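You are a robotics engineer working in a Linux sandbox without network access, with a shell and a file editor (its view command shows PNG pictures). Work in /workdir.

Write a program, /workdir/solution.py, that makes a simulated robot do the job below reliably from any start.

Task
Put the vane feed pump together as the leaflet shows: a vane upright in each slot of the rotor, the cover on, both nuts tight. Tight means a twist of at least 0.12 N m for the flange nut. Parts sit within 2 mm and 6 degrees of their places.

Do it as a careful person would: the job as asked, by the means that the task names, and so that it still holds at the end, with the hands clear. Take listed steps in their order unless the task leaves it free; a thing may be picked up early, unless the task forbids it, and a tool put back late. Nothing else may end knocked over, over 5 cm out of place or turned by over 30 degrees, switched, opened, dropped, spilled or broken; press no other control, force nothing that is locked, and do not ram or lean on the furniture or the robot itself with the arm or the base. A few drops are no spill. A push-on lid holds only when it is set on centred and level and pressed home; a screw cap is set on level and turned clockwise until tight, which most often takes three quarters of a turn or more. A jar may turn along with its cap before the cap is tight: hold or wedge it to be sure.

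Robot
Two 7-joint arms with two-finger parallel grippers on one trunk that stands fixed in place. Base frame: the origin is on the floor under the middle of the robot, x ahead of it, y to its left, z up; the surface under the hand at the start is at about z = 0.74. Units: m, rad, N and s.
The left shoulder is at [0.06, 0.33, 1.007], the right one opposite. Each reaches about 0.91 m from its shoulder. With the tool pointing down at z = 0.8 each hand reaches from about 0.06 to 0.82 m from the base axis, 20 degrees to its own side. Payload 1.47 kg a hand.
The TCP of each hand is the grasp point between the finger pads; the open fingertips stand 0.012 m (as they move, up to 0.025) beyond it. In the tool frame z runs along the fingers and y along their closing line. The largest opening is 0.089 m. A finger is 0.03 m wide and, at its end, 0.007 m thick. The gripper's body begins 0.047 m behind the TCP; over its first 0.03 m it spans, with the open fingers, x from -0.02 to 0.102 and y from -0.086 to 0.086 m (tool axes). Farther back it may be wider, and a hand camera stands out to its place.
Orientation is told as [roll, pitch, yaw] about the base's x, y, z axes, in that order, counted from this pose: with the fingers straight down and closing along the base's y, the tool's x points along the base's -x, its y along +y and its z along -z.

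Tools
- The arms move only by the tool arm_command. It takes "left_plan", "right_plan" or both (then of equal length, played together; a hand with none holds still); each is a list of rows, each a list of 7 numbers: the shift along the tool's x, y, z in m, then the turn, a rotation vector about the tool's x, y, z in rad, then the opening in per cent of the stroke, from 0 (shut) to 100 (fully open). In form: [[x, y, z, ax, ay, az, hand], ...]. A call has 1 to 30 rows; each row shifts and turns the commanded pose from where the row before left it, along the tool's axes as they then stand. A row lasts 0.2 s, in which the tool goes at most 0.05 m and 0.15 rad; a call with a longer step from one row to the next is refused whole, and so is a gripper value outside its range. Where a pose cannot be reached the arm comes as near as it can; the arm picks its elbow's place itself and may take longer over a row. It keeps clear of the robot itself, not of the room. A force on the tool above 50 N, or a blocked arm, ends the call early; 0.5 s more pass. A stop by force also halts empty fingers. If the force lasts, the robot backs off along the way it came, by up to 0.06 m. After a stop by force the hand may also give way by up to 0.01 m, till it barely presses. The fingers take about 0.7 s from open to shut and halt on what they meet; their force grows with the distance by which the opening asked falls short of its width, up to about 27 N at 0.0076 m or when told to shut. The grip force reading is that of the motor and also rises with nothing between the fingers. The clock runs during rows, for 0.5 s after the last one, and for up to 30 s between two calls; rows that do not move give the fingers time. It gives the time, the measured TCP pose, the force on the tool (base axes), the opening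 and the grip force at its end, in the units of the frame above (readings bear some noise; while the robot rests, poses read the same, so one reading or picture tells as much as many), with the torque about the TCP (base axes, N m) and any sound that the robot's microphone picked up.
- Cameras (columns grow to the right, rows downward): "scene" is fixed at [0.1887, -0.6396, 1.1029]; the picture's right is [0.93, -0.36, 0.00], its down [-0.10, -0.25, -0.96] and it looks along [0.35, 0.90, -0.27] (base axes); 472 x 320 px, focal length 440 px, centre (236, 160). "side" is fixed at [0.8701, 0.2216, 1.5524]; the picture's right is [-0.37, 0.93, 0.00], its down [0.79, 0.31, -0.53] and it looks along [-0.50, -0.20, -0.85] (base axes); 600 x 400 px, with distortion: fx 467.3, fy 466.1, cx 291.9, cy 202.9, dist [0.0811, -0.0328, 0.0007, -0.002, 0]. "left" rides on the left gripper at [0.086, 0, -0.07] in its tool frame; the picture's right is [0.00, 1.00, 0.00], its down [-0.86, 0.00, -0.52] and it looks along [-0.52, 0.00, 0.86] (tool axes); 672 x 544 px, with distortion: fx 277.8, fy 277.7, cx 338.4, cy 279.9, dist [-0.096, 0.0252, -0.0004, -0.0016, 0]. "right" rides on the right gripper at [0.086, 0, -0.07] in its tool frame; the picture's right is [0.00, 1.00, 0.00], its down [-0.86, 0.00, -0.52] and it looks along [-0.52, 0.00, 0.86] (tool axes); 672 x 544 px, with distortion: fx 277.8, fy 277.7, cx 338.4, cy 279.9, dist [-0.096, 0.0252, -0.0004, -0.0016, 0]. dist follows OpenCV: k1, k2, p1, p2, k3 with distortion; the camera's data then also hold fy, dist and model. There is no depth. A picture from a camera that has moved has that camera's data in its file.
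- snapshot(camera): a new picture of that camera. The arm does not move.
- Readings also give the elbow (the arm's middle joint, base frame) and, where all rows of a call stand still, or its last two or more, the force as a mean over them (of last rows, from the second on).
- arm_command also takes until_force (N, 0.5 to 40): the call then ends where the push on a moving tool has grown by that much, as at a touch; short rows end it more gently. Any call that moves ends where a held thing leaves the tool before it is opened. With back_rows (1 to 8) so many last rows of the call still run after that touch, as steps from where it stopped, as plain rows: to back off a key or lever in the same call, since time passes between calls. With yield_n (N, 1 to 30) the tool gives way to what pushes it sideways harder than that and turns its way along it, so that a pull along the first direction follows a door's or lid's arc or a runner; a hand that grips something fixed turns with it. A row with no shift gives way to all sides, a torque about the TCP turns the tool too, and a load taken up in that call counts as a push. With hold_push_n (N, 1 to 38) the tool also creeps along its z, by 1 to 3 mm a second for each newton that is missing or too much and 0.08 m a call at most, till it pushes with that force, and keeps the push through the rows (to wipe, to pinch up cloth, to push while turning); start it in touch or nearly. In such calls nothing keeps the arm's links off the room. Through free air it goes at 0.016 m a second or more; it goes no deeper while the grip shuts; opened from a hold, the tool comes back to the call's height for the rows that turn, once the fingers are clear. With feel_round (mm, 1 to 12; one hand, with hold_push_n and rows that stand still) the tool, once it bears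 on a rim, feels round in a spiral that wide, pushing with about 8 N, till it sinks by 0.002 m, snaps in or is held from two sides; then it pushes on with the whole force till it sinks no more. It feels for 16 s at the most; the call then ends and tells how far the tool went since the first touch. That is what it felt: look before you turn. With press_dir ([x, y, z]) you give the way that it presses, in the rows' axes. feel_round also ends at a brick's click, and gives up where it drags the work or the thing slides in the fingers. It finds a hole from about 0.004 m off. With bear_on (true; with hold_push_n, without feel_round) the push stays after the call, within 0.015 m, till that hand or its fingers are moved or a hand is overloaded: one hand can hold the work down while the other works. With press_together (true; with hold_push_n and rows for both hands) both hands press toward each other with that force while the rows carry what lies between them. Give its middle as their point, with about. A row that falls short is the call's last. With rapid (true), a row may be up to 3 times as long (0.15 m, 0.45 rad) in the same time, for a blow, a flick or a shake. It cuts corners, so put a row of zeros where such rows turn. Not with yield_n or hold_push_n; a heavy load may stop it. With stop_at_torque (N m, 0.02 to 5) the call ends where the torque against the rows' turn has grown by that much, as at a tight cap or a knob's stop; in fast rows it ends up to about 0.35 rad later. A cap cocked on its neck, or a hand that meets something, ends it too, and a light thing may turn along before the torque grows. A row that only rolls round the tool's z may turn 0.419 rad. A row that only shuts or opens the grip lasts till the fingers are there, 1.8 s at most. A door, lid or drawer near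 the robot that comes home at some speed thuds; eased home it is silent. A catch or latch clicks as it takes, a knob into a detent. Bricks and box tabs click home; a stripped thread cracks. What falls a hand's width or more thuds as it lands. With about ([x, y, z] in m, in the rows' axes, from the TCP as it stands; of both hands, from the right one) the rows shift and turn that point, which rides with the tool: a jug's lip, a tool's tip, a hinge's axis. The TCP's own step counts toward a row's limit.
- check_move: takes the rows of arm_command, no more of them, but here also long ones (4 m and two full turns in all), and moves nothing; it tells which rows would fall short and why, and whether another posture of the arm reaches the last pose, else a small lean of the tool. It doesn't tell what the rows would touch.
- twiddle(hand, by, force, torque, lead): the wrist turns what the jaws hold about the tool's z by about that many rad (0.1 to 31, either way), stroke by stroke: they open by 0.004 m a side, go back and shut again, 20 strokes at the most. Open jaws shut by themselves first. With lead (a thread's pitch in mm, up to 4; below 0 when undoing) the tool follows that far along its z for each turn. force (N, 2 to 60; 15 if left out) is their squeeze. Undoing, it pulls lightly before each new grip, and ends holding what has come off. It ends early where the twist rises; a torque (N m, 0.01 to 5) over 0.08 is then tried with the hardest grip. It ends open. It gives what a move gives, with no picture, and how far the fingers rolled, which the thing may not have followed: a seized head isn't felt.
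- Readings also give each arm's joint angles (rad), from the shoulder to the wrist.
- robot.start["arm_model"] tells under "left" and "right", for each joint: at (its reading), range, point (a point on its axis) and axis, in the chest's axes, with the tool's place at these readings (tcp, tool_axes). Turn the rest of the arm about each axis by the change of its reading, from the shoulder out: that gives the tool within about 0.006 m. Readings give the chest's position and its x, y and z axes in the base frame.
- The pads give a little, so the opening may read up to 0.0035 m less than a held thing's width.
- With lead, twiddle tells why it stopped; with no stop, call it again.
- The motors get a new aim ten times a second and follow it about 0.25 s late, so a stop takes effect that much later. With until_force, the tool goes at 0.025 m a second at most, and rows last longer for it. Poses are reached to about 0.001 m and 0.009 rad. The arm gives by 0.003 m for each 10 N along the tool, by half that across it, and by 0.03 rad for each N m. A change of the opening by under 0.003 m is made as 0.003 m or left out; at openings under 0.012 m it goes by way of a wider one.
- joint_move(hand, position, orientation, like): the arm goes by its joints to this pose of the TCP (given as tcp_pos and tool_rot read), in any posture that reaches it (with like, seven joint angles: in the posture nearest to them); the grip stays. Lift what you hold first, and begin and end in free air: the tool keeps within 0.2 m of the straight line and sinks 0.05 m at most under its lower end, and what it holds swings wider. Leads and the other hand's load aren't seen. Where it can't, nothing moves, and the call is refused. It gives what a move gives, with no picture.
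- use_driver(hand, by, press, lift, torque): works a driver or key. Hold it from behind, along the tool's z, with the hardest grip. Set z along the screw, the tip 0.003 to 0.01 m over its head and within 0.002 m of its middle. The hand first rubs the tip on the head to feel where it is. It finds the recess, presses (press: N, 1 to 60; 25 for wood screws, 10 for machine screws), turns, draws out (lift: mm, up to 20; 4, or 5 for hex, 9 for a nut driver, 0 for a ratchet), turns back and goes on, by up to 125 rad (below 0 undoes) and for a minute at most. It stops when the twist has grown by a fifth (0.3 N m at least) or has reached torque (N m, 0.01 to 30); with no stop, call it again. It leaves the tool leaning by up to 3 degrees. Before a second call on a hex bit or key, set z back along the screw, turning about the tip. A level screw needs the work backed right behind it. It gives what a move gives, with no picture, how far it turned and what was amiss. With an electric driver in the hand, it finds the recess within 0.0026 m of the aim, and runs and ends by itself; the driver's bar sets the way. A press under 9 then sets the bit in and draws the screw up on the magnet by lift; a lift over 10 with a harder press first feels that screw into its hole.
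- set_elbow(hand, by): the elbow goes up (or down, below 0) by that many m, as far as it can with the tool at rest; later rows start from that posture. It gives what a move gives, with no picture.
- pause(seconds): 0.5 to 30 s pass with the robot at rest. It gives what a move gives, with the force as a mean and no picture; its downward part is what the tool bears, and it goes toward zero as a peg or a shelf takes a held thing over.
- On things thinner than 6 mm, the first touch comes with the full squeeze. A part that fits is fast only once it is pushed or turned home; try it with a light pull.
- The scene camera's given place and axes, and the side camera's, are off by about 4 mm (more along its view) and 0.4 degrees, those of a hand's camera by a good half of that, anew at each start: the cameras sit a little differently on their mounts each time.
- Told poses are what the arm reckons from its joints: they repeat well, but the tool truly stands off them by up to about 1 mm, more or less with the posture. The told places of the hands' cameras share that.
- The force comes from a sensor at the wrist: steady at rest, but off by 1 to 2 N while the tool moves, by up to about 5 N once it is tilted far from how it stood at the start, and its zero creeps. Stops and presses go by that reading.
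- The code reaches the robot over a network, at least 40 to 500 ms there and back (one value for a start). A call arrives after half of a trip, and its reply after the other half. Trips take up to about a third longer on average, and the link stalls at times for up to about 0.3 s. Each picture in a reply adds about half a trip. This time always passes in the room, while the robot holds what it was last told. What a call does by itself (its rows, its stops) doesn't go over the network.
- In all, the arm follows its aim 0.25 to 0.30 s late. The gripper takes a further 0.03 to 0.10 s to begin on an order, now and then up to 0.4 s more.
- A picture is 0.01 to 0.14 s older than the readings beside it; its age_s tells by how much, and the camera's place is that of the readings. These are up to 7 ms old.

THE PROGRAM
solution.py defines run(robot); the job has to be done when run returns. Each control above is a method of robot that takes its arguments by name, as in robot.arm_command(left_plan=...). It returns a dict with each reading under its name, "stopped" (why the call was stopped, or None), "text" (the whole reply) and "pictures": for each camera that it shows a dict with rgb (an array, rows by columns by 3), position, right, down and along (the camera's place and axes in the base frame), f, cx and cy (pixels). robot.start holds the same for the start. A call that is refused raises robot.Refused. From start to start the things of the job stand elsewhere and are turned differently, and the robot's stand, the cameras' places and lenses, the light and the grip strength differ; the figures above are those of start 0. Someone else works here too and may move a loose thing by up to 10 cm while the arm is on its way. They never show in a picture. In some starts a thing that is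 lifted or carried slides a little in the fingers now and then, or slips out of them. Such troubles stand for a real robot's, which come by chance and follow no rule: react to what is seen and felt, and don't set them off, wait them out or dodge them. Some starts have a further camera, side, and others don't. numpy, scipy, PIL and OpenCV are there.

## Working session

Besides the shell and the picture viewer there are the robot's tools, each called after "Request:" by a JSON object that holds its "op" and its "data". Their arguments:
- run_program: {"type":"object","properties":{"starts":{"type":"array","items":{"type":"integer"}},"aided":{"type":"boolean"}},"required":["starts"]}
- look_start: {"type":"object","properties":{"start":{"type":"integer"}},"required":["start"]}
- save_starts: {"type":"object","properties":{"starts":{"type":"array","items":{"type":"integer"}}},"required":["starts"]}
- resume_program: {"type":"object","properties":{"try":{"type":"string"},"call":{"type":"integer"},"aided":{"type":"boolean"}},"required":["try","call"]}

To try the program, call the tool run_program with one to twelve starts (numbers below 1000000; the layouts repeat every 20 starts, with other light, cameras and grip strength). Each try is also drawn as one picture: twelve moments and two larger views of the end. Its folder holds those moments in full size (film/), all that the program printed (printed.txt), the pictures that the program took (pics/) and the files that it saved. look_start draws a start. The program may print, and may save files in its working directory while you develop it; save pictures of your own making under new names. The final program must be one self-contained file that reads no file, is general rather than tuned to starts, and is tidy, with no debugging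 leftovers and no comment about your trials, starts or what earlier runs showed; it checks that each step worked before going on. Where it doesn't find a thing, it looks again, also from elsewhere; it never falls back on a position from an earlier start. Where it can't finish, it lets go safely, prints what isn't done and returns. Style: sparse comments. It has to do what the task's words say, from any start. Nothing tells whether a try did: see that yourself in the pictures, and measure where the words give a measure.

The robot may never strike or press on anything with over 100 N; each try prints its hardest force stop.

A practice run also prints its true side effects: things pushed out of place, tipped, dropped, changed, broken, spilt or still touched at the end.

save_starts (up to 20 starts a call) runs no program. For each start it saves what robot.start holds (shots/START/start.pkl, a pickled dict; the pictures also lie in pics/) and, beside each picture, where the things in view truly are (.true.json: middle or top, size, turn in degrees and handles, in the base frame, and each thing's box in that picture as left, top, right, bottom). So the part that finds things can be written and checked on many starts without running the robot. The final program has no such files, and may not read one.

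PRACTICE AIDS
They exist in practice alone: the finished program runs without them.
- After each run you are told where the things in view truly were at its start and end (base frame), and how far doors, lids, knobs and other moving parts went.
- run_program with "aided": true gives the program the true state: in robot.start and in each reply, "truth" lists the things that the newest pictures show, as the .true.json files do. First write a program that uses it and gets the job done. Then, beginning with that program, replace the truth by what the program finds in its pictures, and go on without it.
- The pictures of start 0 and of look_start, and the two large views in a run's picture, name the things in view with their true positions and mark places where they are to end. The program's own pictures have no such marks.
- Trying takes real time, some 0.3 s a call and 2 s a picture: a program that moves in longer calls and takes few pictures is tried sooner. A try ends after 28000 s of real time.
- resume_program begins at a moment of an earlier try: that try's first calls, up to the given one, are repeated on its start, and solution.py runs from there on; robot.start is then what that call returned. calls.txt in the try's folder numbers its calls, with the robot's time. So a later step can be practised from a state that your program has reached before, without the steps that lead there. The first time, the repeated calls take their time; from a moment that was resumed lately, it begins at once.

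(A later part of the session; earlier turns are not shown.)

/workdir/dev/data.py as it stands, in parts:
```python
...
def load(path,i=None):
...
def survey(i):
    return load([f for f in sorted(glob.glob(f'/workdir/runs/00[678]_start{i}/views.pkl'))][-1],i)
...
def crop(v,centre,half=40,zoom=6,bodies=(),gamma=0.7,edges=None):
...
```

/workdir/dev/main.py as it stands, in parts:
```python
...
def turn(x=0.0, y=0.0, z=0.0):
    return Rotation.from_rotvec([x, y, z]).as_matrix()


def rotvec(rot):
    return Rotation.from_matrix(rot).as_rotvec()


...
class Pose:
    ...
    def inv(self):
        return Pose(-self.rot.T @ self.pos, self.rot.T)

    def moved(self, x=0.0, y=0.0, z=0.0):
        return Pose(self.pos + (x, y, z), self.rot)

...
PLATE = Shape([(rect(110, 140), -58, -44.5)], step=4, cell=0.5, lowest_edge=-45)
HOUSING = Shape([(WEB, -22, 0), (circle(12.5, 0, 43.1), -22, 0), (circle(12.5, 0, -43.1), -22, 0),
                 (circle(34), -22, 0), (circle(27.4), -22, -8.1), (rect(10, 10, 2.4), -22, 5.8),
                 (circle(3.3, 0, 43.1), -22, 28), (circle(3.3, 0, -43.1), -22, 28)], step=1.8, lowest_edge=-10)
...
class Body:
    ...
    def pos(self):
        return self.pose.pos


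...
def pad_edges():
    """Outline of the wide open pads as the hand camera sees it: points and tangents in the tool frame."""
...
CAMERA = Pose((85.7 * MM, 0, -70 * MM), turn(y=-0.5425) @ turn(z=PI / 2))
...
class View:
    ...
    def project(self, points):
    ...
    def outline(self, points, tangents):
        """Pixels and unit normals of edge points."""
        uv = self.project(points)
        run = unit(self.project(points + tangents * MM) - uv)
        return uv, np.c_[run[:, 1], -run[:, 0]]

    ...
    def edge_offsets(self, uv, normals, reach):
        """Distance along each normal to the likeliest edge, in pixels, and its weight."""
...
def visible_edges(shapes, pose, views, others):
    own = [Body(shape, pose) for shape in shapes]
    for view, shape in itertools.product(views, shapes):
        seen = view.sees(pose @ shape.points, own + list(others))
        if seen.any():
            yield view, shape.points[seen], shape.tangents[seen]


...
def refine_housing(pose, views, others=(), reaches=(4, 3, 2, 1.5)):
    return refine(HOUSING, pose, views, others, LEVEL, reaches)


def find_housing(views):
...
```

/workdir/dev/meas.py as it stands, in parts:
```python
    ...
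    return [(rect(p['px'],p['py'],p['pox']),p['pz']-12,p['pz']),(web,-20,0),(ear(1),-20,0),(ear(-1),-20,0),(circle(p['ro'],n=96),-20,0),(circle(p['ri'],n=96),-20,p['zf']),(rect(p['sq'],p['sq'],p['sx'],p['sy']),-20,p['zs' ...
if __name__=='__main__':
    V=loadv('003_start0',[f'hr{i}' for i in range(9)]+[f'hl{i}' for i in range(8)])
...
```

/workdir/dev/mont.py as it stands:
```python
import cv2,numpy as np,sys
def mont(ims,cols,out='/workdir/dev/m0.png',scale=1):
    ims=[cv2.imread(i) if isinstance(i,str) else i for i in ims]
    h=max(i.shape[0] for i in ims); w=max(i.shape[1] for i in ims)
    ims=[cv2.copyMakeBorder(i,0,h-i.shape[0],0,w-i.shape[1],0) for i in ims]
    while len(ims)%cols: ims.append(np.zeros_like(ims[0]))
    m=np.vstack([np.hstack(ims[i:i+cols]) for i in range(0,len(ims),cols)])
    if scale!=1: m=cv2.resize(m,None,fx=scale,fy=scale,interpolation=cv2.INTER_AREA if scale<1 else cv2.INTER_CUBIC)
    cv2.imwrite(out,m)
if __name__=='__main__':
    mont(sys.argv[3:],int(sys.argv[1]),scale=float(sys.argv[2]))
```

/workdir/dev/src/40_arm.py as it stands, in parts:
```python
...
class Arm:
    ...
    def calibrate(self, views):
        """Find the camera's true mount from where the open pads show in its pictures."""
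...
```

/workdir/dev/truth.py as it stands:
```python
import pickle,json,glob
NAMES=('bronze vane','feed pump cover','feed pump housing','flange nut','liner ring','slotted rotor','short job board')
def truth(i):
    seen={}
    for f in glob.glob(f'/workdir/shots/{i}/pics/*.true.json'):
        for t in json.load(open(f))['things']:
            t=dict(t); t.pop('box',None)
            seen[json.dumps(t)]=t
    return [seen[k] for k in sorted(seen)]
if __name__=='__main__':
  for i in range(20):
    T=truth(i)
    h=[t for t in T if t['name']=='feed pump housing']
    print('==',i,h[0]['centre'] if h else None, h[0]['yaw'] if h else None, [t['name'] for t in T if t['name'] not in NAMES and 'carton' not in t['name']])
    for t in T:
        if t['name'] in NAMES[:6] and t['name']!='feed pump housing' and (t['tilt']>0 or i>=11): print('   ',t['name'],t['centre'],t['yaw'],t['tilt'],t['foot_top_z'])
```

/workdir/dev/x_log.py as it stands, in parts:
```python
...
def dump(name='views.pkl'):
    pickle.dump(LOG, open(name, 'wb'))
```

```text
truly, at the start (base frame, m): liner ring middle [0.479, 0.147, 0.761], turned -154.0 degrees; slotted rotor middle [0.432, 0.04, 0.755], turned -125.0 degrees; bronze vane middle [0.641, -0.154, 0.749], turned -143.0 degrees; bronze vane middle [0.487, -0.012, 0.761], turned 73.0 degrees; bronze vane middle [0.688, -0.015, 0.749], turned 101.0 degrees; bronze vane middle [0.666, -0.046, 0.761], turned -91.0 degrees; feed pump cover middle [0.447, -0.131, 0.767], turned -5.0 degrees; flange nut middle [0.517, 0.07, 0.758], turned 77.0 degrees; flange nut middle [0.541, 0.252, 0.758], turned -162.0 degrees; brown carton left bottom flap middle [0.475, -0.245, 0.748], turned to 0.0 degrees (shut 90.0, open 0.0); brown carton front bottom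 flap middle [0.471, -0.275, 0.742], turned to 0.0 degrees (shut 90.0, open 0.0); brown carton left wall middle [0.56, -0.245, 0.748], turned to 2.0 degrees (shut 90.0, open 0.0); feed pump housing middle [0.595, 0.075, 0.795], turned -90.0 degrees; short job board middle [0.56, 0.075, 0.746], turned -90.0 degrees; brown carton middle [0.56, -0.275, 0.742], turned -90.0 degrees; brown carton left top flap middle [0.645, -0.245, 0.748], turned to 0.0 degrees (shut 90.0, open 0.0)
truly, at the end (base frame, m): liner ring middle [0.479, 0.147, 0.761], turned -154.0 degrees; slotted rotor middle [0.432, 0.04, 0.755], turned -125.0 degrees; bronze vane middle [0.641, -0.154, 0.749], turned -143.0 degrees; bronze vane middle [0.487, -0.012, 0.761], turned 73.0 degrees; bronze vane middle [0.688, -0.015, 0.749], turned 101.0 degrees; bronze vane middle [0.666, -0.046, 0.761], turned -91.0 degrees; feed pump cover middle [0.447, -0.131, 0.767], turned -5.0 degrees; flange nut middle [0.517, 0.07, 0.758], turned 77.0 degrees; flange nut middle [0.541, 0.252, 0.758], turned -162.0 degrees; brown carton back bottom flap middle [0.471, -0.425, 0.751], turned to 0.0 degrees (shut 90.0, open 0.0); brown carton front bottom flap middle [0.471, -0.275, 0.742], turned to 0.0 degrees (shut 90.0, open 0.0); brown carton left bottom flap middle [0.475, -0.245, 0.748], turned to 0.0 degrees (shut 90.0, open 0.0); folded grey t-shirt middle [0.573, 0.451, 0.769], turned -89.0 degrees; brown carton back wall middle [0.56, -0.425, 0.751], turned to 178.0 degrees (shut 90.0, open 0.0); brown carton middle [0.56, -0.275, 0.742], turned -90.0 degrees; brown carton left wall middle [0.56, -0.245, 0.748], turned to 2.0 degrees (shut 90.0, open 0.0)
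truly, parts that move: brown carton left bottom flap turns from 90 (shut) to 0 (open) degrees: 0 at the start, 0 to 0 on the way, 0 at the end; brown carton front bottom flap turns from 90 (shut) to 0 (open) degrees: 0 at the start, 0 to 0 on the way, 0 at the end; brown carton left wall turns from 90 (shut) to 0 (open) degrees: 2 at the start, 2 to 2 on the way, 2 at the end; brown carton left top flap turns from 90 (shut) to 0 (open) degrees: 0 at the start, 0 to 0 on the way, 0 at the end; brown carton front top flap turns from 90 (shut) to 0 (open) degrees: 0 at the start, 0 to 0 on the way, 0 at the end; brown carton back bottom flap turns from 90 (shut) to 0 (open) degrees: 0 at the start, 0 to 0 on the way, 0 at the end; brown carton back wall turns from 90 (shut) to 0 (open) degrees: 178 at the start, 178 to 178 on the way, 178 at the end
right close slotted rotor [0.432, 0.04, 0.755] True [-0.5 -1.5  0.2] [-0.002 -0.002 -0.004] 0.9 [ 0.925  0.286 -0.155  1.967  0.056  0.89  -2.286] 0.46240405522362693

start 7: the program ran to its end; ended at 66 s after 45 calls; force stops 0; side effects: none; picture: runs/007_start7/film.png
truly, at the start (base frame, m): liner ring middle [0.52, 0.085, 0.761], turned -180.0 degrees; slotted rotor middle [0.382, 0.045, 0.755], turned 166.0 degrees; bronze vane middle [0.439, 0.108, 0.761], turned -131.0 degrees; bronze vane middle [0.386, -0.173, 0.743], turned -104.0 degrees; bronze vane middle [0.443, -0.188, 0.761], turned -51.0 degrees; bronze vane middle [0.51, -0.134, 0.761], turned 32.0 degrees; feed pump cover middle [0.412, -0.093, 0.77], turned 67.0 degrees; flange nut middle [0.514, -0.193, 0.758], turned 0.0 degrees; flange nut middle [0.384, 0.099, 0.746], turned -118.0 degrees; folded grey t-shirt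 middle [0.523, 0.351, 0.769], turned -89.0 degrees; folded grey t-shirt middle [0.541, 0.356, 0.749], turned -91.0 degrees; brown carton left bottom flap middle [0.425, -0.345, 0.748], turned to 0.0 degrees (shut 90.0, open 0.0); brown carton left wall middle [0.51, -0.345, 0.748], turned to 2.0 degrees (shut 90.0, open 0.0); feed pump housing middle [0.545, -0.025, 0.795], turned -90.0 degrees; brown carton front bottom flap middle [0.421, -0.375, 0.742], turned to 0.0 degrees (shut 90.0, open 0.0); short job board middle [0.51, -0.025, 0.746], turned -90.0 degrees
truly, at the end (base frame, m): liner ring middle [0.52, 0.085, 0.761], turned -180.0 degrees; slotted rotor middle [0.382, 0.045, 0.755], turned 166.0 degrees; bronze vane middle [0.439, 0.108, 0.761], turned -131.0 degrees; bronze vane middle [0.386, -0.173, 0.743], turned -104.0 degrees; bronze vane middle [0.443, -0.188, 0.761], turned -51.0 degrees; bronze vane middle [0.51, -0.134, 0.761], turned 32.0 degrees; feed pump cover middle [0.412, -0.093, 0.77], turned 67.0 degrees; flange nut middle [0.514, -0.193, 0.758], turned 0.0 degrees; flange nut middle [0.384, 0.099, 0.746], turned -118.0 degrees; brown carton left bottom flap middle [0.425, -0.345, 0.748], turned to 0.0 degrees (shut 90.0, open 0.0); brown carton front bottom flap middle [0.421, -0.375, 0.742], turned to 0.0 degrees (shut 90.0, open 0.0); folded grey t-shirt middle [0.523, 0.351, 0.769], turned -89.0 degrees; brown carton left wall middle [0.51, -0.345, 0.748], turned to 2.0 degrees (shut 90.0, open 0.0); brown carton back bottom flap middle [0.421, -0.525, 0.751], turned to 0.0 degrees (shut 90.0, open 0.0); brown carton middle [0.51, -0.375, 0.742], turned -90.0 degrees; folded grey t-shirt middle [0.541, 0.356, 0.749], turned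 -91.0 degrees
truly, parts that move: brown carton left bottom flap turns from 90 (shut) to 0 (open) degrees: 0 at the start, 0 to 0 on the way, 0 at the end; brown carton left wall turns from 90 (shut) to 0 (open) degrees: 2 at the start, 2 to 2 on the way, 2 at the end; brown carton front bottom flap turns from 90 (shut) to 0 (open) degrees: 0 at the start, 0 to 0 on the way, 0 at the end; brown carton left top flap turns from 90 (shut) to 0 (open) degrees: 0 at the start, 0 to 0 on the way, 0 at the end; brown carton front top flap turns from 90 (shut) to 0 (open) degrees: 0 at the start, 0 to 0 on the way, 0 at the end; brown carton back bottom flap turns from 90 (shut) to 0 (open) degrees: 0 at the start, 0 to 0 on the way, 0 at the end

start 8: the program ran to its end; ended at 72 s after 45 calls; force stops 0; side effects: none; picture: runs/007_start8/film.png
truly, at the start (base frame, m): liner ring middle [0.652, 0.115, 0.761], turned -26.0 degrees; slotted rotor middle [0.546, 0.088, 0.761], turned 153.0 degrees; bronze vane middle [0.551, -0.172, 0.761], turned -142.0 degrees; bronze vane middle [0.492, -0.03, 0.761], turned -128.0 degrees; bronze vane middle [0.47, 0.129, 0.761], turned 40.0 degrees; bronze vane middle [0.559, -0.14, 0.761], turned 17.0 degrees; feed pump cover middle [0.671, -0.215, 0.768], turned 99.0 degrees; flange nut middle [0.432, 0.051, 0.746], turned 147.0 degrees; flange nut middle [0.51, -0.228, 0.758], turned -41.0 degrees; feed pump housing middle [0.595, -0.025, 0.795], turned -90.0 degrees; short job board middle [0.56, -0.025, 0.746], turned -90.0 degrees; folded grey t-shirt middle [0.573, 0.351, 0.769], turned -89.0 degrees; folded grey t-shirt middle [0.591, 0.356, 0.749], turned -91.0 degrees; brown carton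 left bottom flap middle [0.475, -0.345, 0.748], turned to 0.0 degrees (shut 90.0, open 0.0); brown carton front bottom flap middle [0.471, -0.375, 0.742], turned to 0.0 degrees (shut 90.0, open 0.0); brown carton left wall middle [0.56, -0.345, 0.748], turned to 2.0 degrees (shut 90.0, open 0.0)
truly, at the end (base frame, m): liner ring middle [0.652, 0.115, 0.761], turned -26.0 degrees; slotted rotor middle [0.546, 0.088, 0.761], turned 153.0 degrees; bronze vane middle [0.551, -0.172, 0.761], turned -142.0 degrees; bronze vane middle [0.492, -0.03, 0.761], turned -128.0 degrees; bronze vane middle [0.47, 0.129, 0.761], turned 40.0 degrees; bronze vane middle [0.559, -0.14, 0.761], turned 17.0 degrees; feed pump cover middle [0.671, -0.215, 0.768], turned 99.0 degrees; flange nut middle [0.432, 0.051, 0.746], turned 147.0 degrees; flange nut middle [0.51, -0.228, 0.758], turned -41.0 degrees; brown carton left bottom flap middle [0.475, -0.345, 0.748], turned to 0.0 degrees (shut 90.0, open 0.0); brown carton front bottom flap middle [0.471, -0.375, 0.742], turned to 0.0 degrees (shut 90.0, open 0.0); brown carton back bottom flap middle [0.471, -0.525, 0.751], turned to 0.0 degrees (shut 90.0, open 0.0); folded grey t-shirt middle [0.573, 0.351, 0.769], turned -89.0 degrees; brown carton left wall middle [0.56, -0.345, 0.748], turned to 2.0 degrees (shut 90.0, open 0.0); brown carton middle [0.56, -0.375, 0.742], turned -90.0 degrees; folded grey t-shirt middle [0.591, 0.356, 0.749], turned -91.0 degrees
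truly, parts that move: brown carton left bottom flap turns from 90 (shut) to 0 (open) degrees: 0 at the start, 0 to 0 on the way, 0 at the end; brown carton front bottom flap turns from 90 (shut) to 0 (open) degrees: 0 at the start, 0 to 0 on the way, 0 at the end; brown carton left wall turns from 90 (shut) to 0 (open) degrees: 2 at the start, 2 to 2 on the way, 2 at the end; brown carton left top flap turns from 90 (shut) to 0 (open) degrees: 0 at the start, 0 to 0 on the way, 0 at the end; brown carton front top flap turns from 90 (shut) to 0 (open) degrees: 0 at the start, 0 to 0 on the way, 0 at the end; brown carton back bottom flap turns from 90 (shut) to 0 (open) degrees: 0 at the start, 0 to 0 on the way, 0 at the end

start 9: the program ran to its end; ended at 83 s after 45 calls; force stops 0; side effects: none; picture: runs/007_start9/film.png
truly, at the start (base frame, m): liner ring middle [0.539, 0.149, 0.761], turned 78.0 degrees; slotted rotor middle [0.375, 0.108, 0.761], turned -31.0 degrees; bronze vane middle [0.394, -0.196, 0.746], turned 81.0 degrees; bronze vane middle [0.59, -0.161, 0.749], turned 79.0 degrees; bronze vane middle [0.418, 0.21, 0.761], turned -166.0 degrees; bronze vane middle [0.336, -0.16, 0.749], turned -43.0 degrees; feed pump cover middle [0.346, -0.016, 0.77], turned -179.0 degrees; flange nut middle [0.456, 0.167, 0.758], turned -4.0 degrees; flange nut middle [0.588, -0.067, 0.746], turned -91.0 degrees; feed pump housing middle [0.495, 0.025, 0.795], turned -90.0 degrees; short job board middle [0.46, 0.025, 0.746], turned -90.0 degrees; brown carton left wall middle [0.46, -0.295, 0.748], turned to 2.0 degrees (shut 90.0, open 0.0); brown carton left bottom flap middle [0.375, -0.295, 0.748], turned to 0.0 degrees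 (shut 90.0, open 0.0); brown carton left top flap middle [0.545, -0.295, 0.748], turned to 0.0 degrees (shut 90.0, open 0.0); brown carton middle [0.46, -0.325, 0.742], turned -90.0 degrees; brown carton front bottom flap middle [0.371, -0.325, 0.742], turned to 0.0 degrees (shut 90.0, open 0.0)
truly, at the end (base frame, m): liner ring middle [0.539, 0.149, 0.761], turned 78.0 degrees; slotted rotor middle [0.375, 0.108, 0.761], turned -31.0 degrees; bronze vane middle [0.394, -0.196, 0.746], turned 81.0 degrees; bronze vane middle [0.59, -0.161, 0.749], turned 79.0 degrees; bronze vane middle [0.418, 0.21, 0.761], turned -166.0 degrees; bronze vane middle [0.336, -0.16, 0.749], turned -43.0 degrees; feed pump cover middle [0.346, -0.016, 0.77], turned -179.0 degrees; flange nut middle [0.456, 0.167, 0.758], turned -4.0 degrees; flange nut middle [0.588, -0.067, 0.746], turned -91.0 degrees; brown carton left bottom flap middle [0.375, -0.295, 0.748], turned to 0.0 degrees (shut 90.0, open 0.0); brown carton front bottom flap middle [0.371, -0.325, 0.742], turned to 0.0 degrees (shut 90.0, open 0.0); folded grey t-shirt middle [0.473, 0.401, 0.769], turned -89.0 degrees; brown carton back bottom flap middle [0.371, -0.475, 0.751], turned to 0.0 degrees (shut 90.0, open 0.0); brown carton left wall middle [0.46, -0.295, 0.748], turned to 2.0 degrees (shut 90.0, open 0.0); brown carton middle [0.46, -0.325, 0.742], turned -90.0 degrees; folded grey t-shirt middle [0.491, 0.406, 0.749], turned -91.0 degrees
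truly, parts that move: brown carton left wall turns from 90 (shut) to 0 (open) degrees: 2 at the start, 2 to 2 on the way, 2 at the end; brown carton left bottom flap turns from 90 (shut) to 0 (open) degrees: 0 at the start, 0 to 0 on the way, 0 at the end; brown carton left top flap turns from 90 (shut) to 0 (open) degrees: 0 at the start, 0 to 0 on the way, 0 at the end; brown carton front bottom flap turns from 90 (shut) to 0 (open) degrees: 0 at the start, 0 to 0 on the way, 0 at the end; brown carton front top flap turns from 90 (shut) to 0 (open) degrees: 0 at the start, 0 to 0 on the way, 0 at the end; brown carton back bottom flap turns from 90 (shut) to 0 (open) degrees: 0 at the start, 0 to 0 on the way, 0 at the end

start 11: the program ran to its end; ended at 67 s after 45 calls; force stops 0; side effects: none; picture: runs/007_start11/film.png
truly, at the start (base frame, m): liner ring middle [0.489, 0.232, 0.761], turned -143.0 degrees; slotted rotor middle [0.405, 0.227, 0.761], turned 100.0 degrees; bronze vane middle [0.288, 0.053, 0.743], turned -91.0 degrees; bronze vane middle [0.281, 0.217, 0.749], turned 164.0 degrees; bronze vane middle [0.52, -0.147, 0.749], turned -159.0 degrees; bronze vane middle [0.359, 0.042, 0.761], turned -87.0 degrees; feed pump cover middle [0.47, -0.065, 0.77], turned -90.0 degrees; flange nut middle [0.4, 0.18, 0.758], turned 120.0 degrees; flange nut middle [0.317, -0.15, 0.746], turned 89.0 degrees; feed pump housing middle [0.445, 0.075, 0.795], turned -90.0 degrees; short job board middle [0.41, 0.075, 0.746], turned -90.0 degrees; brown carton left wall middle [0.41, -0.245, 0.748], turned to 2.0 degrees (shut 90.0, open 0.0); brown carton left top flap middle [0.495, -0.245, 0.748], turned to 0.0 degrees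 (shut 90.0, open 0.0); brown carton middle [0.41, -0.275, 0.742], turned -90.0 degrees; brown carton left bottom flap middle [0.325, -0.245, 0.748], turned to 0.0 degrees (shut 90.0, open 0.0); brown carton front top flap middle [0.499, -0.275, 0.742], turned to 0.0 degrees (shut 90.0, open 0.0)
truly, at the end (base frame, m): liner ring middle [0.489, 0.232, 0.761], turned -143.0 degrees; slotted rotor middle [0.405, 0.227, 0.761], turned 100.0 degrees; bronze vane middle [0.288, 0.053, 0.743], turned -91.0 degrees; bronze vane middle [0.281, 0.217, 0.749], turned 164.0 degrees; bronze vane middle [0.52, -0.147, 0.749], turned -159.0 degrees; bronze vane middle [0.359, 0.042, 0.761], turned -87.0 degrees; feed pump cover middle [0.47, -0.065, 0.77], turned -90.0 degrees; flange nut middle [0.4, 0.18, 0.758], turned 120.0 degrees; flange nut middle [0.317, -0.15, 0.746], turned 89.0 degrees; brown carton back bottom flap middle [0.321, -0.425, 0.751], turned to 0.0 degrees (shut 90.0, open 0.0); folded grey t-shirt middle [0.423, 0.451, 0.769], turned -89.0 degrees; brown carton back wall middle [0.41, -0.425, 0.751], turned to 178.0 degrees (shut 90.0, open 0.0); brown carton front bottom flap middle [0.321, -0.275, 0.742], turned to 0.0 degrees (shut 90.0, open 0.0); brown carton left bottom flap middle [0.325, -0.245, 0.748], turned to 0.0 degrees (shut 90.0, open 0.0); brown carton middle [0.41, -0.275, 0.742], turned -90.0 degrees; folded grey t-shirt middle [0.44, 0.456, 0.749], turned -91.0 degrees
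truly, parts that move: brown carton left wall turns from 90 (shut) to 0 (open) degrees: 2 at the start, 2 to 2 on the way, 2 at the end; brown carton left top flap turns from 90 (shut) to 0 (open) degrees: 0 at the start, 0 to 0 on the way, 0 at the end; brown carton left bottom flap turns from 90 (shut) to 0 (open) degrees: 0 at the start, 0 to 0 on the way, 0 at the end; brown carton front top flap turns from 90 (shut) to 0 (open) degrees: 0 at the start, 0 to 0 on the way, 0 at the end; brown carton front bottom flap turns from 90 (shut) to 0 (open) degrees: 0 at the start, 0 to 0 on the way, 0 at the end; brown carton back bottom flap turns from 90 (shut) to 0 (open) degrees: 0 at the start, 0 to 0 on the way, 0 at the end; brown carton back wall turns from 90 (shut) to 0 (open) degrees: 178 at the start, 178 to 178 on the way, 178 at the end

start 12: the program ran to its end; ended at 65 s after 45 calls; force stops 0; side effects: none; picture: runs/007_start12/film.png
truly, at the start (base frame, m): liner ring middle [0.586, 0.17, 0.756], turned 25.0 degrees; slotted rotor middle [0.334, 0.107, 0.755], turned -163.0 degrees; bronze vane middle [0.444, 0.191, 0.761], turned 161.0 degrees; bronze vane middle [0.379, 0.094, 0.761], turned -133.0 degrees; bronze vane middle [0.354, -0.076, 0.761], turned -151.0 degrees; bronze vane middle [0.415, -0.205, 0.743], turned -17.0 degrees; feed pump cover middle [0.528, -0.176, 0.77], turned 178.0 degrees; flange nut middle [0.38, 0.182, 0.758], turned -167.0 degrees; flange nut middle [0.409, 0.102, 0.758], turned 72.0 degrees; folded grey t-shirt middle [0.473, 0.401, 0.769], turned -89.0 degrees; folded grey t-shirt middle [0.491, 0.406, 0.749], turned -91.0 degrees; feed pump housing middle [0.495, 0.025,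 0.795], turned -90.0 degrees; brown carton left bottom flap middle [0.375, -0.295, 0.748], turned to 0.0 degrees (shut 90.0, open 0.0); short job board middle [0.46, 0.025, 0.746], turned -90.0 degrees; brown carton left wall middle [0.46, -0.295, 0.748], turned to 2.0 degrees (shut 90.0, open 0.0); brown carton front bottom flap middle [0.371, -0.325, 0.742], turned to 0.0 degrees (shut 90.0, open 0.0)
truly, at the end (base frame, m): liner ring middle [0.586, 0.17, 0.756], turned 25.0 degrees; slotted rotor middle [0.334, 0.107, 0.755], turned -163.0 degrees; bronze vane middle [0.444, 0.191, 0.761], turned 161.0 degrees; bronze vane middle [0.379, 0.094, 0.761], turned -133.0 degrees; bronze vane middle [0.354, -0.076, 0.761], turned -151.0 degrees; bronze vane middle [0.415, -0.205, 0.743], turned -17.0 degrees; feed pump cover middle [0.528, -0.176, 0.77], turned 178.0 degrees; flange nut middle [0.38, 0.182, 0.758], turned -167.0 degrees; flange nut middle [0.409, 0.102, 0.758], turned 72.0 degrees; brown carton left bottom flap middle [0.375, -0.295, 0.748], turned to 0.0 degrees (shut 90.0, open 0.0); brown carton front bottom flap middle [0.371, -0.325, 0.742], turned to 0.0 degrees (shut 90.0, open 0.0); folded grey t-shirt middle [0.473, 0.401, 0.769], turned -89.0 degrees; brown carton back bottom flap middle [0.371, -0.475, 0.751], turned to 0.0 degrees (shut 90.0, open 0.0); brown carton left wall middle [0.46, -0.295, 0.748], turned to 2.0 degrees (shut 90.0, open 0.0); brown carton middle [0.46, -0.325, 0.742], turned -90.0 degrees; folded grey t-shirt middle [0.491, 0.406, 0.749], turned -91.0 degrees
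truly, parts that move: brown carton left bottom flap turns from 90 (shut) to 0 (open) degrees: 0 at the start, 0 to 0 on the way, 0 at the end; brown carton left wall turns from 90 (shut) to 0 (open) degrees: 2 at the start, 2 to 2 on the way, 2 at the end; brown carton front bottom flap turns from 90 (shut) to 0 (open) degrees: 0 at the start, 0 to 0 on the way, 0 at the end; brown carton left top flap turns from 90 (shut) to 0 (open) degrees: 0 at the start, 0 to 0 on the way, 0 at the end; brown carton front top flap turns from 90 (shut) to 0 (open) degrees: 0 at the start, 0 to 0 on the way, 0 at the end; brown carton back bottom flap turns from 90 (shut) to 0 (open) degrees: 0 at the start, 0 to 0 on the way, 0 at the end

start 15: the program ran to its end; ended at 78 s after 45 calls; force stops 0; side effects: none; picture: runs/007_start15/film.png
truly, at the start (base frame, m): liner ring middle [0.517, 0.104, 0.761], turned -32.0 degrees; slotted rotor middle [0.43, 0.101, 0.761], turned 83.0 degrees; bronze vane middle [0.281, 0.051, 0.749], turned -31.0 degrees; bronze vane middle [0.529, -0.03, 0.749], turned -173.0 degrees; bronze vane middle [0.284, 0.167, 0.743], turned 64.0 degrees; bronze vane middle [0.347, -0.123, 0.761], turned 68.0 degrees; feed pump cover middle [0.438, -0.174, 0.77], turned 28.0 degrees; flange nut middle [0.328, -0.074, 0.758], turned 28.0 degrees; flange nut middle [0.368, 0.139, 0.758], turned 41.0 degrees; feed pump housing middle [0.445, -0.025, 0.795], turned -90.0 degrees; folded grey t-shirt middle [0.423, 0.351, 0.769], turned -89.0 degrees; short job board middle [0.41, -0.025, 0.746], turned -90.0 degrees; folded grey t-shirt middle [0.441, 0.356, 0.749], turned -91.0 degrees; brown carton left wall middle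 [0.41, -0.345, 0.748], turned to 2.0 degrees (shut 90.0, open 0.0); brown carton left top flap middle [0.495, -0.345, 0.748], turned to 0.0 degrees (shut 90.0, open 0.0); brown carton left bottom flap middle [0.325, -0.345, 0.748], turned to 0.0 degrees (shut 90.0, open 0.0)
truly, at the end (base frame, m): liner ring middle [0.517, 0.104, 0.761], turned -32.0 degrees; slotted rotor middle [0.43, 0.101, 0.761], turned 83.0 degrees; bronze vane middle [0.281, 0.051, 0.749], turned -31.0 degrees; bronze vane middle [0.529, -0.03, 0.749], turned -173.0 degrees; bronze vane middle [0.284, 0.167, 0.743], turned 64.0 degrees; bronze vane middle [0.347, -0.123, 0.761], turned 68.0 degrees; feed pump cover middle [0.438, -0.174, 0.77], turned 28.0 degrees; flange nut middle [0.328, -0.074, 0.758], turned 28.0 degrees; flange nut middle [0.368, 0.139, 0.758], turned 41.0 degrees; folded grey t-shirt middle [0.423, 0.351, 0.769], turned -89.0 degrees; brown carton left bottom flap middle [0.325, -0.345, 0.748], turned to 0.0 degrees (shut 90.0, open 0.0); brown carton front bottom flap middle [0.321, -0.375, 0.742], turned to 0.0 degrees (shut 90.0, open 0.0); brown carton left wall middle [0.41, -0.345, 0.748], turned to 2.0 degrees (shut 90.0, open 0.0); folded grey t-shirt middle [0.441, 0.356, 0.749], turned -91.0 degrees; brown carton middle [0.41, -0.375, 0.742], turned -90.0 degrees; brown carton back bottom flap middle [0.321, -0.525, 0.751], turned to 0.0 degrees (shut 90.0, open 0.0)
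truly, parts that move: brown carton left wall turns from 90 (shut) to 0 (open) degrees: 2 at the start, 2 to 2 on the way, 2 at the end; brown carton left top flap turns from 90 (shut) to 0 (open) degrees: 0 at the start, 0 to 0 on the way, 0 at the end; brown carton left bottom flap turns from 90 (shut) to 0 (open) degrees: 0 at the start, 0 to 0 on the way, 0 at the end; brown carton front bottom flap turns from 90 (shut) to 0 (open) degrees: 0 at the start, 0 to 0 on the way, 0 at the end; brown carton front top flap turns from 90 (shut) to 0 (open) degrees: 0 at the start, 0 to 0 on the way, 0 at the end; brown carton back bottom flap turns from 90 (shut) to 0 (open) degrees: 0 at the start, 0 to 0 on the way, 0 at the end

start 16: the program ran to its end; ended at 65 s after 45 calls; force stops 0; side effects: none; picture: runs/007_start16/film.png
truly, at the start (base frame, m): liner ring middle [0.615, 0.11, 0.761], turned -90.0 degrees; slotted rotor middle [0.691, 0.117, 0.749], turned -102.0 degrees; bronze vane middle [0.555, -0.214, 0.761], turned -171.0 degrees; bronze vane middle [0.696, 0.042, 0.743], turned 71.0 degrees; bronze vane middle [0.521, 0.036, 0.761], turned 108.0 degrees; bronze vane middle [0.456, 0.004, 0.761], turned -111.0 degrees; feed pump cover middle [0.662, -0.197, 0.77], turned -134.0 degrees; flange nut middle [0.432, -0.201, 0.746], turned -10.0 degrees; flange nut middle [0.477, -0.188, 0.758], turned -180.0 degrees; brown carton left bottom flap middle [0.475, -0.345, 0.748], turned to 0.0 degrees (shut 90.0, open 0.0); brown carton front bottom flap middle [0.471, -0.375, 0.742], turned to 0.0 degrees (shut 90.0, open 0.0); brown carton left wall middle [0.56, -0.345, 0.748], turned to 2.0 degrees (shut 90.0, open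 0.0); brown carton middle [0.56, -0.375, 0.742], turned -90.0 degrees; feed pump housing middle [0.595, -0.025, 0.795], turned -90.0 degrees; short job board middle [0.56, -0.025, 0.746], turned -90.0 degrees; brown carton left top flap middle [0.645, -0.345, 0.748], turned to 0.0 degrees (shut 90.0, open 0.0)
truly, at the end (base frame, m): liner ring middle [0.615, 0.11, 0.761], turned -90.0 degrees; slotted rotor middle [0.691, 0.117, 0.749], turned -102.0 degrees; bronze vane middle [0.555, -0.214, 0.761], turned -171.0 degrees; bronze vane middle [0.696, 0.042, 0.743], turned 71.0 degrees; bronze vane middle [0.521, 0.036, 0.761], turned 108.0 degrees; bronze vane middle [0.456, 0.004, 0.761], turned -111.0 degrees; feed pump cover middle [0.662, -0.197, 0.77], turned -134.0 degrees; flange nut middle [0.432, -0.201, 0.746], turned -10.0 degrees; flange nut middle [0.477, -0.188, 0.758], turned -180.0 degrees; brown carton left bottom flap middle [0.475, -0.345, 0.748], turned to 0.0 degrees (shut 90.0, open 0.0); brown carton front bottom flap middle [0.471, -0.375, 0.742], turned to 0.0 degrees (shut 90.0, open 0.0); brown carton back bottom flap middle [0.471, -0.525, 0.751], turned to 0.0 degrees (shut 90.0, open 0.0); folded grey t-shirt middle [0.573, 0.351, 0.769], turned -89.0 degrees; brown carton left wall middle [0.56, -0.345, 0.748], turned to 2.0 degrees (shut 90.0, open 0.0); brown carton middle [0.56, -0.375, 0.742], turned -90.0 degrees; folded grey t-shirt middle [0.591, 0.356, 0.749], turned -91.0 degrees
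truly, parts that move: brown carton left bottom flap turns from 90 (shut) to 0 (open) degrees: 0 at the start, 0 to 0 on the way, 0 at the end; brown carton front bottom flap turns from 90 (shut) to 0 (open) degrees: 0 at the start, 0 to 0 on the way, 0 at the end; brown carton left wall turns from 90 (shut) to 0 (open) degrees: 2 at the start, 2 to 2 on the way, 2 at the end; brown carton left top flap turns from 90 (shut) to 0 (open) degrees: 0 at the start, 0 to 0 on the way, 0 at the end; brown carton front top flap turns from 90 (shut) to 0 (open) degrees: 0 at the start, 0 to 0 on the way, 0 at the end; brown carton back bottom flap turns from 90 (shut) to 0 (open) degrees: 0 at the start, 0 to 0 on the way, 0 at the end
left housing0 True [0.1 1.4 0.7] [ 0.003 -0.002  0.002] 2.38 [ 0.988  0.682 -0.586  1.431  0.389  1.145 -0.984] 0.5644720068457703

start 17: the program ran to its end; ended at 62 s after 45 calls; force stops 0; side effects: none; picture: runs/007_start17/film.png
truly, at the start (base frame, m): liner ring middle [0.489, 0.217, 0.761], turned -136.0 degrees; slotted rotor middle [0.402, 0.234, 0.761], turned 95.0 degrees; bronze vane middle [0.631, 0.028, 0.749], turned 36.0 degrees; bronze vane middle [0.381, 0.118, 0.749], turned -121.0 degrees; bronze vane middle [0.528, -0.119, 0.761], turned 72.0 degrees; bronze vane middle [0.57, -0.131, 0.761], turned -161.0 degrees; feed pump cover middle [0.407, 0.018, 0.77], turned 65.0 degrees; flange nut middle [0.385, -0.119, 0.748], turned 76.0 degrees; flange nut middle [0.445, -0.15, 0.748], turned 88.0 degrees; brown carton left bottom flap middle [0.425, -0.245, 0.748], turned to 0.0 degrees (shut 90.0, open 0.0); feed pump housing middle [0.545, 0.075, 0.795], turned -90.0 degrees; short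 job board middle [0.51, 0.075, 0.746], turned -90.0 degrees; brown carton front bottom flap middle [0.421, -0.275, 0.742], turned to 0.0 degrees (shut 90.0, open 0.0); brown carton left wall middle [0.51, -0.245, 0.748], turned to 2.0 degrees (shut 90.0, open 0.0); brown carton middle [0.51, -0.275, 0.742], turned -90.0 degrees; brown carton left top flap middle [0.595, -0.245, 0.748], turned to 0.0 degrees (shut 90.0, open 0.0)
truly, at the end (base frame, m): liner ring middle [0.489, 0.217, 0.761], turned -136.0 degrees; slotted rotor middle [0.402, 0.234, 0.761], turned 95.0 degrees; bronze vane middle [0.631, 0.028, 0.749], turned 36.0 degrees; bronze vane middle [0.381, 0.118, 0.749], turned -121.0 degrees; bronze vane middle [0.528, -0.119, 0.761], turned 72.0 degrees; bronze vane middle [0.57, -0.131, 0.761], turned -161.0 degrees; feed pump cover middle [0.407, 0.018, 0.77], turned 65.0 degrees; flange nut middle [0.385, -0.119, 0.748], turned 76.0 degrees; flange nut middle [0.445, -0.15, 0.748], turned 88.0 degrees; brown carton back bottom flap middle [0.421, -0.425, 0.751], turned to 0.0 degrees (shut 90.0, open 0.0); brown carton front bottom flap middle [0.421, -0.275, 0.742], turned to 0.0 degrees (shut 90.0, open 0.0); brown carton left bottom flap middle [0.425, -0.245, 0.748], turned to 0.0 degrees (shut 90.0, open 0.0); folded grey t-shirt middle [0.523, 0.451, 0.769], turned -89.0 degrees; brown carton back wall middle [0.51, -0.425, 0.751], turned to 178.0 degrees (shut 90.0, open 0.0); brown carton middle [0.51, -0.275, 0.742], turned -90.0 degrees; brown carton left wall middle [0.51, -0.245, 0.748], turned to 2.0 degrees (shut 90.0, open 0.0)
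truly, parts that move: brown carton left bottom flap turns from 90 (shut) to 0 (open) degrees: 0 at the start, 0 to 0 on the way, 0 at the end; brown carton front bottom flap turns from 90 (shut) to 0 (open) degrees: 0 at the start, 0 to 0 on the way, 0 at the end; brown carton left wall turns from 90 (shut) to 0 (open) degrees: 2 at the start, 2 to 2 on the way, 2 at the end; brown carton left top flap turns from 90 (shut) to 0 (open) degrees: 0 at the start, 0 to 0 on the way, 0 at the end; brown carton front top flap turns from 90 (shut) to 0 (open) degrees: 0 at the start, 0 to 0 on the way, 0 at the end; brown carton back bottom flap turns from 90 (shut) to 0 (open) degrees: 0 at the start, 0 to 0 on the way, 0 at the end; brown carton back wall turns from 90 (shut) to 0 (open) degrees: 178 at the start, 178 to 178 on the way, 178 at the end
```

```bash
cd /workdir/dev; cat > t_cal.py <<'E'
from data import *
from scipy.optimize import least_squares
IDS=[0,1,2,3,5,6,7,8,9,11,12,15,16,17]
def ba(arm,views,H,its=(4,3,2,1.5,1.5)):
    # joint fit of housing pose and camera mount
    pose=H.pose
    for reach in its:
        rows=[]
        for v,pts,tan in visible_edges([HOUSING,PLATE],pose,views,()):
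            uv,n=v.outline(pose@pts,tan@pose.rot.T); off,w=v.edge_offsets(uv,n,reach)
            W=pose@pts
            pull=np.stack([((v.project(W+e*1e-4)-uv)*n).sum(1)/1e-4 for e in np.eye(3)],1)
            pl=pull@pose.rot; cam=v.camera; pc=pull@cam.rot; qc=cam.inv()@W
            rows.append(np.c_[pl,np.cross(pts,pl),-pc,-np.cross(qc,pc),off,w])
        F=np.vstack(rows); J,off,w0=F[:,:12],F[:,12],F[:,13]
        d=CAMERA.inv()@arm.mount; drift=np.r_[np.zeros(6),d.pos,rotvec(d.rot)]
        st=1/np.array([.01,.01,.01,1e-4,1e-4,.2]+[.003,.003,.005,.004,.004,.004])**2
        step=np.zeros(12)
        for sc in (reach,reach/2,reach/3,reach/4):
            w=w0/(1+((off-J@step)/sc)**2)
            step=np.linalg.solve(J.T@(J*w[:,None])+np.diag(st),J.T@(w*off)-st*drift)
        pose=pose@Pose(step[:3],turn(*step[3:6])); arm.mount=arm.mount@Pose(step[6:9],turn(*step[9:]))
    return pose,np.mean(w0*(abs(off-J@step)<0.8))
if __name__=='__main__':
  out={}
  for i in IDS:
    arms,V=survey(i)
    for h,a in arms.items():
        vs=[v for v in V if v.arm is a and v.tag[:3] in('sur','hou')]
        H=find_housing([vs[-1]]); H=refine_housing(H.pose,vs,reaches=(6,4,3))
        pose,sh=ba(a,vs,H)
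        d=CAMERA.inv()@a.mount; m=a.mount
        per=np.array([refine_housing(pose,[v]).pos-pose.pos for v in vs[3:]])*1000
        ok=a.calibrate([v for v in V if v.arm is a]); d2=CAMERA.inv()@a.mount
        out[i,h]=(m,pose)
        print(i,h[0],pose.pos*1000,round(sh,2),'BA',d.pos*1000,rotvec(d.rot)*1000,'per',abs(per).max(0),ok,'diff',(d2.pos-d.pos)*1000,(rotvec(d2.rot)-rotvec(d.rot))*1000)
  pickle.dump(out,open('ba.pkl','wb'))
E
time python3 t_cal.py
```

```text
0 l [544.98  75.29 812.68] 0.84 BA [-0.43  1.58  1.61] [-1.37 -2.16 -3.01] per [0.2  0.11 0.51] True diff [ 0.44 -2.1   1.81] [2.94 1.74 1.94]
0 r [542.6   74.51 813.  ] 0.46 BA [ 0.6  -0.19  1.03] [-4.67 -5.85  3.58] per [2.18 2.74 0.27] True diff [-0.53  1.75  4.78] [ 6.    6.68 -2.84]
1 l [495.05 -24.99 810.12] 0.83 BA [ 0.67 -0.13 -0.1 ] [ 1.43 -0.32 -3.39] per [0.16 0.11 0.26] True diff [-0.78  0.59  0.97] [-0.59  0.29  4.23]
1 r [494.74 -25.64 811.91] 0.85 BA [-0.42  0.51  0.69] [-5.37  0.64  2.21] per [0.05 0.28 0.16] True diff [ 0.21 -0.84  2.7 ] [ 6.73  0.24 -1.58]
2 l [495.12 -25.31 812.19] 0.84 BA [-2.68 -0.26 -0.94] [-3.02  2.24  2.17] per [0.09 0.06 0.12] True diff [ 2.86 -0.12  3.74] [ 4.02 -2.12 -3.56]
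2 r [494.57 -24.13 809.46] 0.84 BA [ 0.8  -0.48  0.82] [ 0.09 -1.3   1.11] per [0.07 0.06 0.13] True diff [-0.78  1.11 -0.19] [ 0.53  1.27 -1.32]
3 l [495.4  -75.17 810.49] 0.6 BA [ 1.16 -0.65 -1.46] [ 5.16 -5.63 -3.14] per [1.67 0.96 0.77] True diff [-1.03  0.37  1.17] [-4.7   5.47  3.67]
3 r [495.63 -74.72 811.09] 0.83 BA [ 0.81 -2.59 -1.29] [-5.51  0.78 -0.27] per [0.13 0.09 0.22] True diff [-0.9   3.21  2.62] [ 5.99 -0.58  1.3 ]
5 l [544.85 -74.97 813.13] 0.77 BA [ 1.49 -1.01  0.46] [-1.69 -2.97  1.3 ] per [0.13 0.15 0.34] True diff [-1.53  0.07  3.73] [ 2.78  2.43 -1.04]
5 r [544.04 -75.06 806.4 ] 0.81 BA [-1.34 -0.8   2.56] [-3.84 -2.32 -1.39] per [0.09 0.25 0.36] True diff [ 1.12  3.07 -4.15] [4.5  3.37 1.44]
6 l [594.98  75.18 805.97] 0.82 BA [-1.79 -0.96  2.2 ] [-1.2  -0.55  0.72] per [0.13 0.16 0.28] True diff [ 1.82  3.42 -4.6 ] [ 1.35  0.83 -2.12]
6 r [595.3   75.02 810.17] 0.8 BA [ 1.15  0.2  -0.26] [ 1.2  -1.92  3.96] per [0.15 0.26 0.23] True diff [-1.21  0.59  1.74] [ 0.12  1.92 -3.01]
7 l [544.87 -24.74 808.51] 0.82 BA [-1.   -2.13  3.48] [-3.17 -2.24  3.15] per [0.12 0.13 0.16] True diff [ 0.87  3.07 -3.82] [ 2.99  2.41 -1.82]
7 r [547.54 -24.91 804.77] 0.49 BA [ 0.4  -0.59 -1.58] [ 1.38  2.14 -2.18] per [2.66 2.64 0.2 ] True diff [-0.96  1.22 -2.97] [-1.42 -2.53  1.9 ]
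8 l [595.3  -24.32 812.56] 0.76 BA [-2.45  0.56  0.  ] [ 2.87 -0.37 -3.68] per [0.05 0.44 0.47] True diff [ 2.23 -1.77  2.77] [-2.02  0.75  2.79]
8 r [595.12 -24.62 814.47] 0.82 BA [0.56 1.69 0.95] [-4.4  -1.73  2.14] per [0.1  0.17 0.19] True diff [-0.79 -2.89  4.14] [ 6.05  2.18 -1.03]
9 l [494.8   25.2  809.92] 0.82 BA [0.21 0.76 0.98] [0.56 2.32 1.69] per [0.12 0.07 0.18] True diff [-0.18 -0.43 -0.2 ] [ 0.34 -2.73 -1.5 ]
9 r [494.71  25.26 809.23] 0.78 BA [2.02 0.12 0.96] [-1.92 -1.3   2.  ] per [0.05 0.25 0.43] True diff [-1.87  1.23 -0.07] [ 2.87  0.81 -2.27]
11 l [451.91 -42.05 806.55] 0.17 BA [1.58 0.06 0.26] [ 0.32 -5.28  0.01] per [0.37 0.44 2.56] True diff [-1.65 -0.46  5.57] [1.24 5.02 0.06]
11 r [445.03  75.04 809.51] 0.82 BA [-2.51 -0.21 -2.38] [-4.08  3.07 -2.6 ] per [0.13 0.12 0.27] True diff [2.44 1.25 3.18] [ 4.59 -2.03  2.54]
12 l [494.8   24.91 811.28] 0.79 BA [-0.21  1.31  3.01] [ 4.96 -1.71  4.07] per [0.09 0.1  0.21] True diff [ 0.29 -1.2  -0.94] [-3.54  1.17 -5.  ]
12 r [494.68  25.33 807.68] 0.75 BA [ 0.4  -1.05 -1.76] [-2.44  4.27 -0.95] per [0.14 0.07 0.18] True diff [-0.41  2.88  0.73] [ 2.75 -4.35  1.12]
15 l [444.96 -25.06 807.96] 0.82 BA [-1.1  -1.24 -1.34] [-0.79  0.72 -0.03] per [0.07 0.06 0.16] True diff [0.94 2.65 0.46] [ 1.02 -0.09  1.26]
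15 r [444.56 -24.9  806.5 ] 0.79 BA [-2.87  0.06 -0.28] [-6.65  0.71 -0.99] per [0.22 0.12 0.37] True diff [ 2.77  2.26 -1.19] [6.9  0.3  1.52]
16 l [593.8  -24.86 807.84] 0.82 BA [ 0.71 -0.79 -0.14] [ 5.22 -3.36 -6.84] per [0.07 0.09 0.19] True diff [-0.85  1.69 -0.26] [-4.95  3.17  7.51]
16 r [594.56 -25.29 813.42] 0.81 BA [-1.88  0.24  0.95] [-3.38  5.43  0.57] per [0.11 0.08 0.36] True diff [ 1.84 -1.27  3.51] [ 4.7  -5.01 -2.17]
17 l [546.22  75.01 812.14] 0.76 BA [ 0.97 -1.12 -3.59] [-6.23  1.5  -3.38] per [0.13 0.14 0.55] True diff [-0.61  1.21  5.67] [ 6.78 -2.55  2.94]
17 r [545.14  74.3  810.73] 0.85 BA [ 0.25 -1.63 -0.07] [ 1.47 -6.35 -4.72] per [0.15 0.18 0.26] True diff [-0.42  1.37  2.52] [-0.67  6.61  6.04]
real	0m31.500s
user	0m31.361s
sys	0m0.604s
```

```bash
cd /workdir/dev; cat > t_cal2.py <<'E'
from data import *
out=pickle.load(open('ba.pkl','rb'))
pts,tan=pad_edges()
ims=[];R=[]
for i in [1,2,5,6,8,9,12,15,16,17]:
    arms,V=survey(i)
    for h,a in arms.items():
        m,pose=out[i,h]; a.mount=m.moved(z=pose.pos[2]-0.81)
        O=[];W=[]
        for v in V:
            if v.arm is a:
                uv,n=v.outline(v.tool@pts,tan@v.tool.rot.T); o,w=v.edge_offsets(uv,n,4); O.append(np.where(w>0.5,o,np.nan))
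                last=v
        O=np.array(O).reshape(len(O),6,20)
        r=np.nanmedian(O.transpose(1,0,2).reshape(6,-1),axis=1); R.append(r)
        print(i,h[0],r,np.nanmedian(abs(O-r[None,:,None]).transpose(1,0,2).reshape(6,-1),axis=1))
        if len(ims)<3: ims.append(crop(last,last.tool@np.array([0,0.047,-0.003]),70,4,edges=last.tool@pts,gamma=0.5))
print(np.mean(R,0),np.std(R,0))
mont(ims,3)
E
python3 t_cal2.py
```

```text
1 l [-2.99  2.64 -0.81  0.32 -1.08  0.26] [1.27 0.32 0.09 0.05 0.09 0.08]
1 r [-3.91  2.59 -1.88  1.46 -1.45  0.88] [0.5  0.97 0.06 0.06 0.11 0.09]
2 l [-2.77  2.48 -0.18  1.06 -0.28  1.67] [0.25 0.12 0.08 0.06 0.07 0.18]
2 r [-3.3   3.27 -1.01  1.04 -0.81  0.97] [0.55 0.53 0.05 0.05 0.08 0.06]
5 l [-3.44  2.68 -1.54  1.12 -1.34  0.78] [1.21 0.41 0.09 0.07 0.15 0.1 ]
5 r [-3.15  3.67 -1.58  1.14 -1.15  0.75] [0.34 0.59 0.06 0.06 0.09 0.07]
6 l [-2.53  2.19 -0.64  1.08 -0.37  1.24] [0.35 0.67 0.08 0.06 0.09 0.13]
6 r [-3.78  2.9  -1.1   0.86 -1.43  0.78] [0.57 0.32 0.06 0.06 0.11 0.08]
8 l [-1.99  3.01 -0.91  0.46 -0.34  0.1 ] [0.21 0.46 0.08 0.05 0.08 0.06]
8 r [-2.68  3.14 -1.26  0.48 -1.85  0.56] [0.71 0.52 0.07 0.04 0.15 0.05]
9 l [-2.92  2.41 -0.88  0.78 -0.54  0.31] [0.38 0.3  0.04 0.06 0.06 0.08]
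9 r [-3.76  3.73 -0.89  1.39 -1.04  1.7 ] [0.67 0.48 0.05 0.07 0.09 0.14]
12 l [-2.75  2.96 -0.75  0.75 -0.61  0.91] [0.5  0.43 0.05 0.1  0.07 0.07]
12 r [-3.4   1.6  -0.63  0.52 -0.86  0.85] [0.46 0.76 0.11 0.07 0.13 0.08]
15 l [-3.9   3.56 -0.89  0.49 -1.09  0.28] [0.52 0.37 0.07 0.05 0.09 0.07]
15 r [-2.45  3.22 -1.2   1.24 -1.25  1.15] [0.41 1.45 0.05 0.06 0.09 0.09]
16 l [-1.74  2.18 -2.03  1.31 -0.97 -0.05] [0.57 0.34 0.05 0.1  0.08 0.08]
16 r [-2.75  2.67 -1.3   1.43 -0.88  1.55] [0.42 0.5  0.08 0.06 0.09 0.17]
17 l [-1.39  3.16  0.92  0.04 -0.41  1.64] [0.22 0.64 0.1  0.05 0.08 0.18]
17 r [-2.59  1.6  -2.34  1.61 -1.51  0.31] [0.68 0.68 0.05 0.07 0.07 0.06]
[-2.91  2.78 -1.05  0.93 -0.96  0.83] [0.68 0.59 0.68 0.42 0.43 0.52]
```

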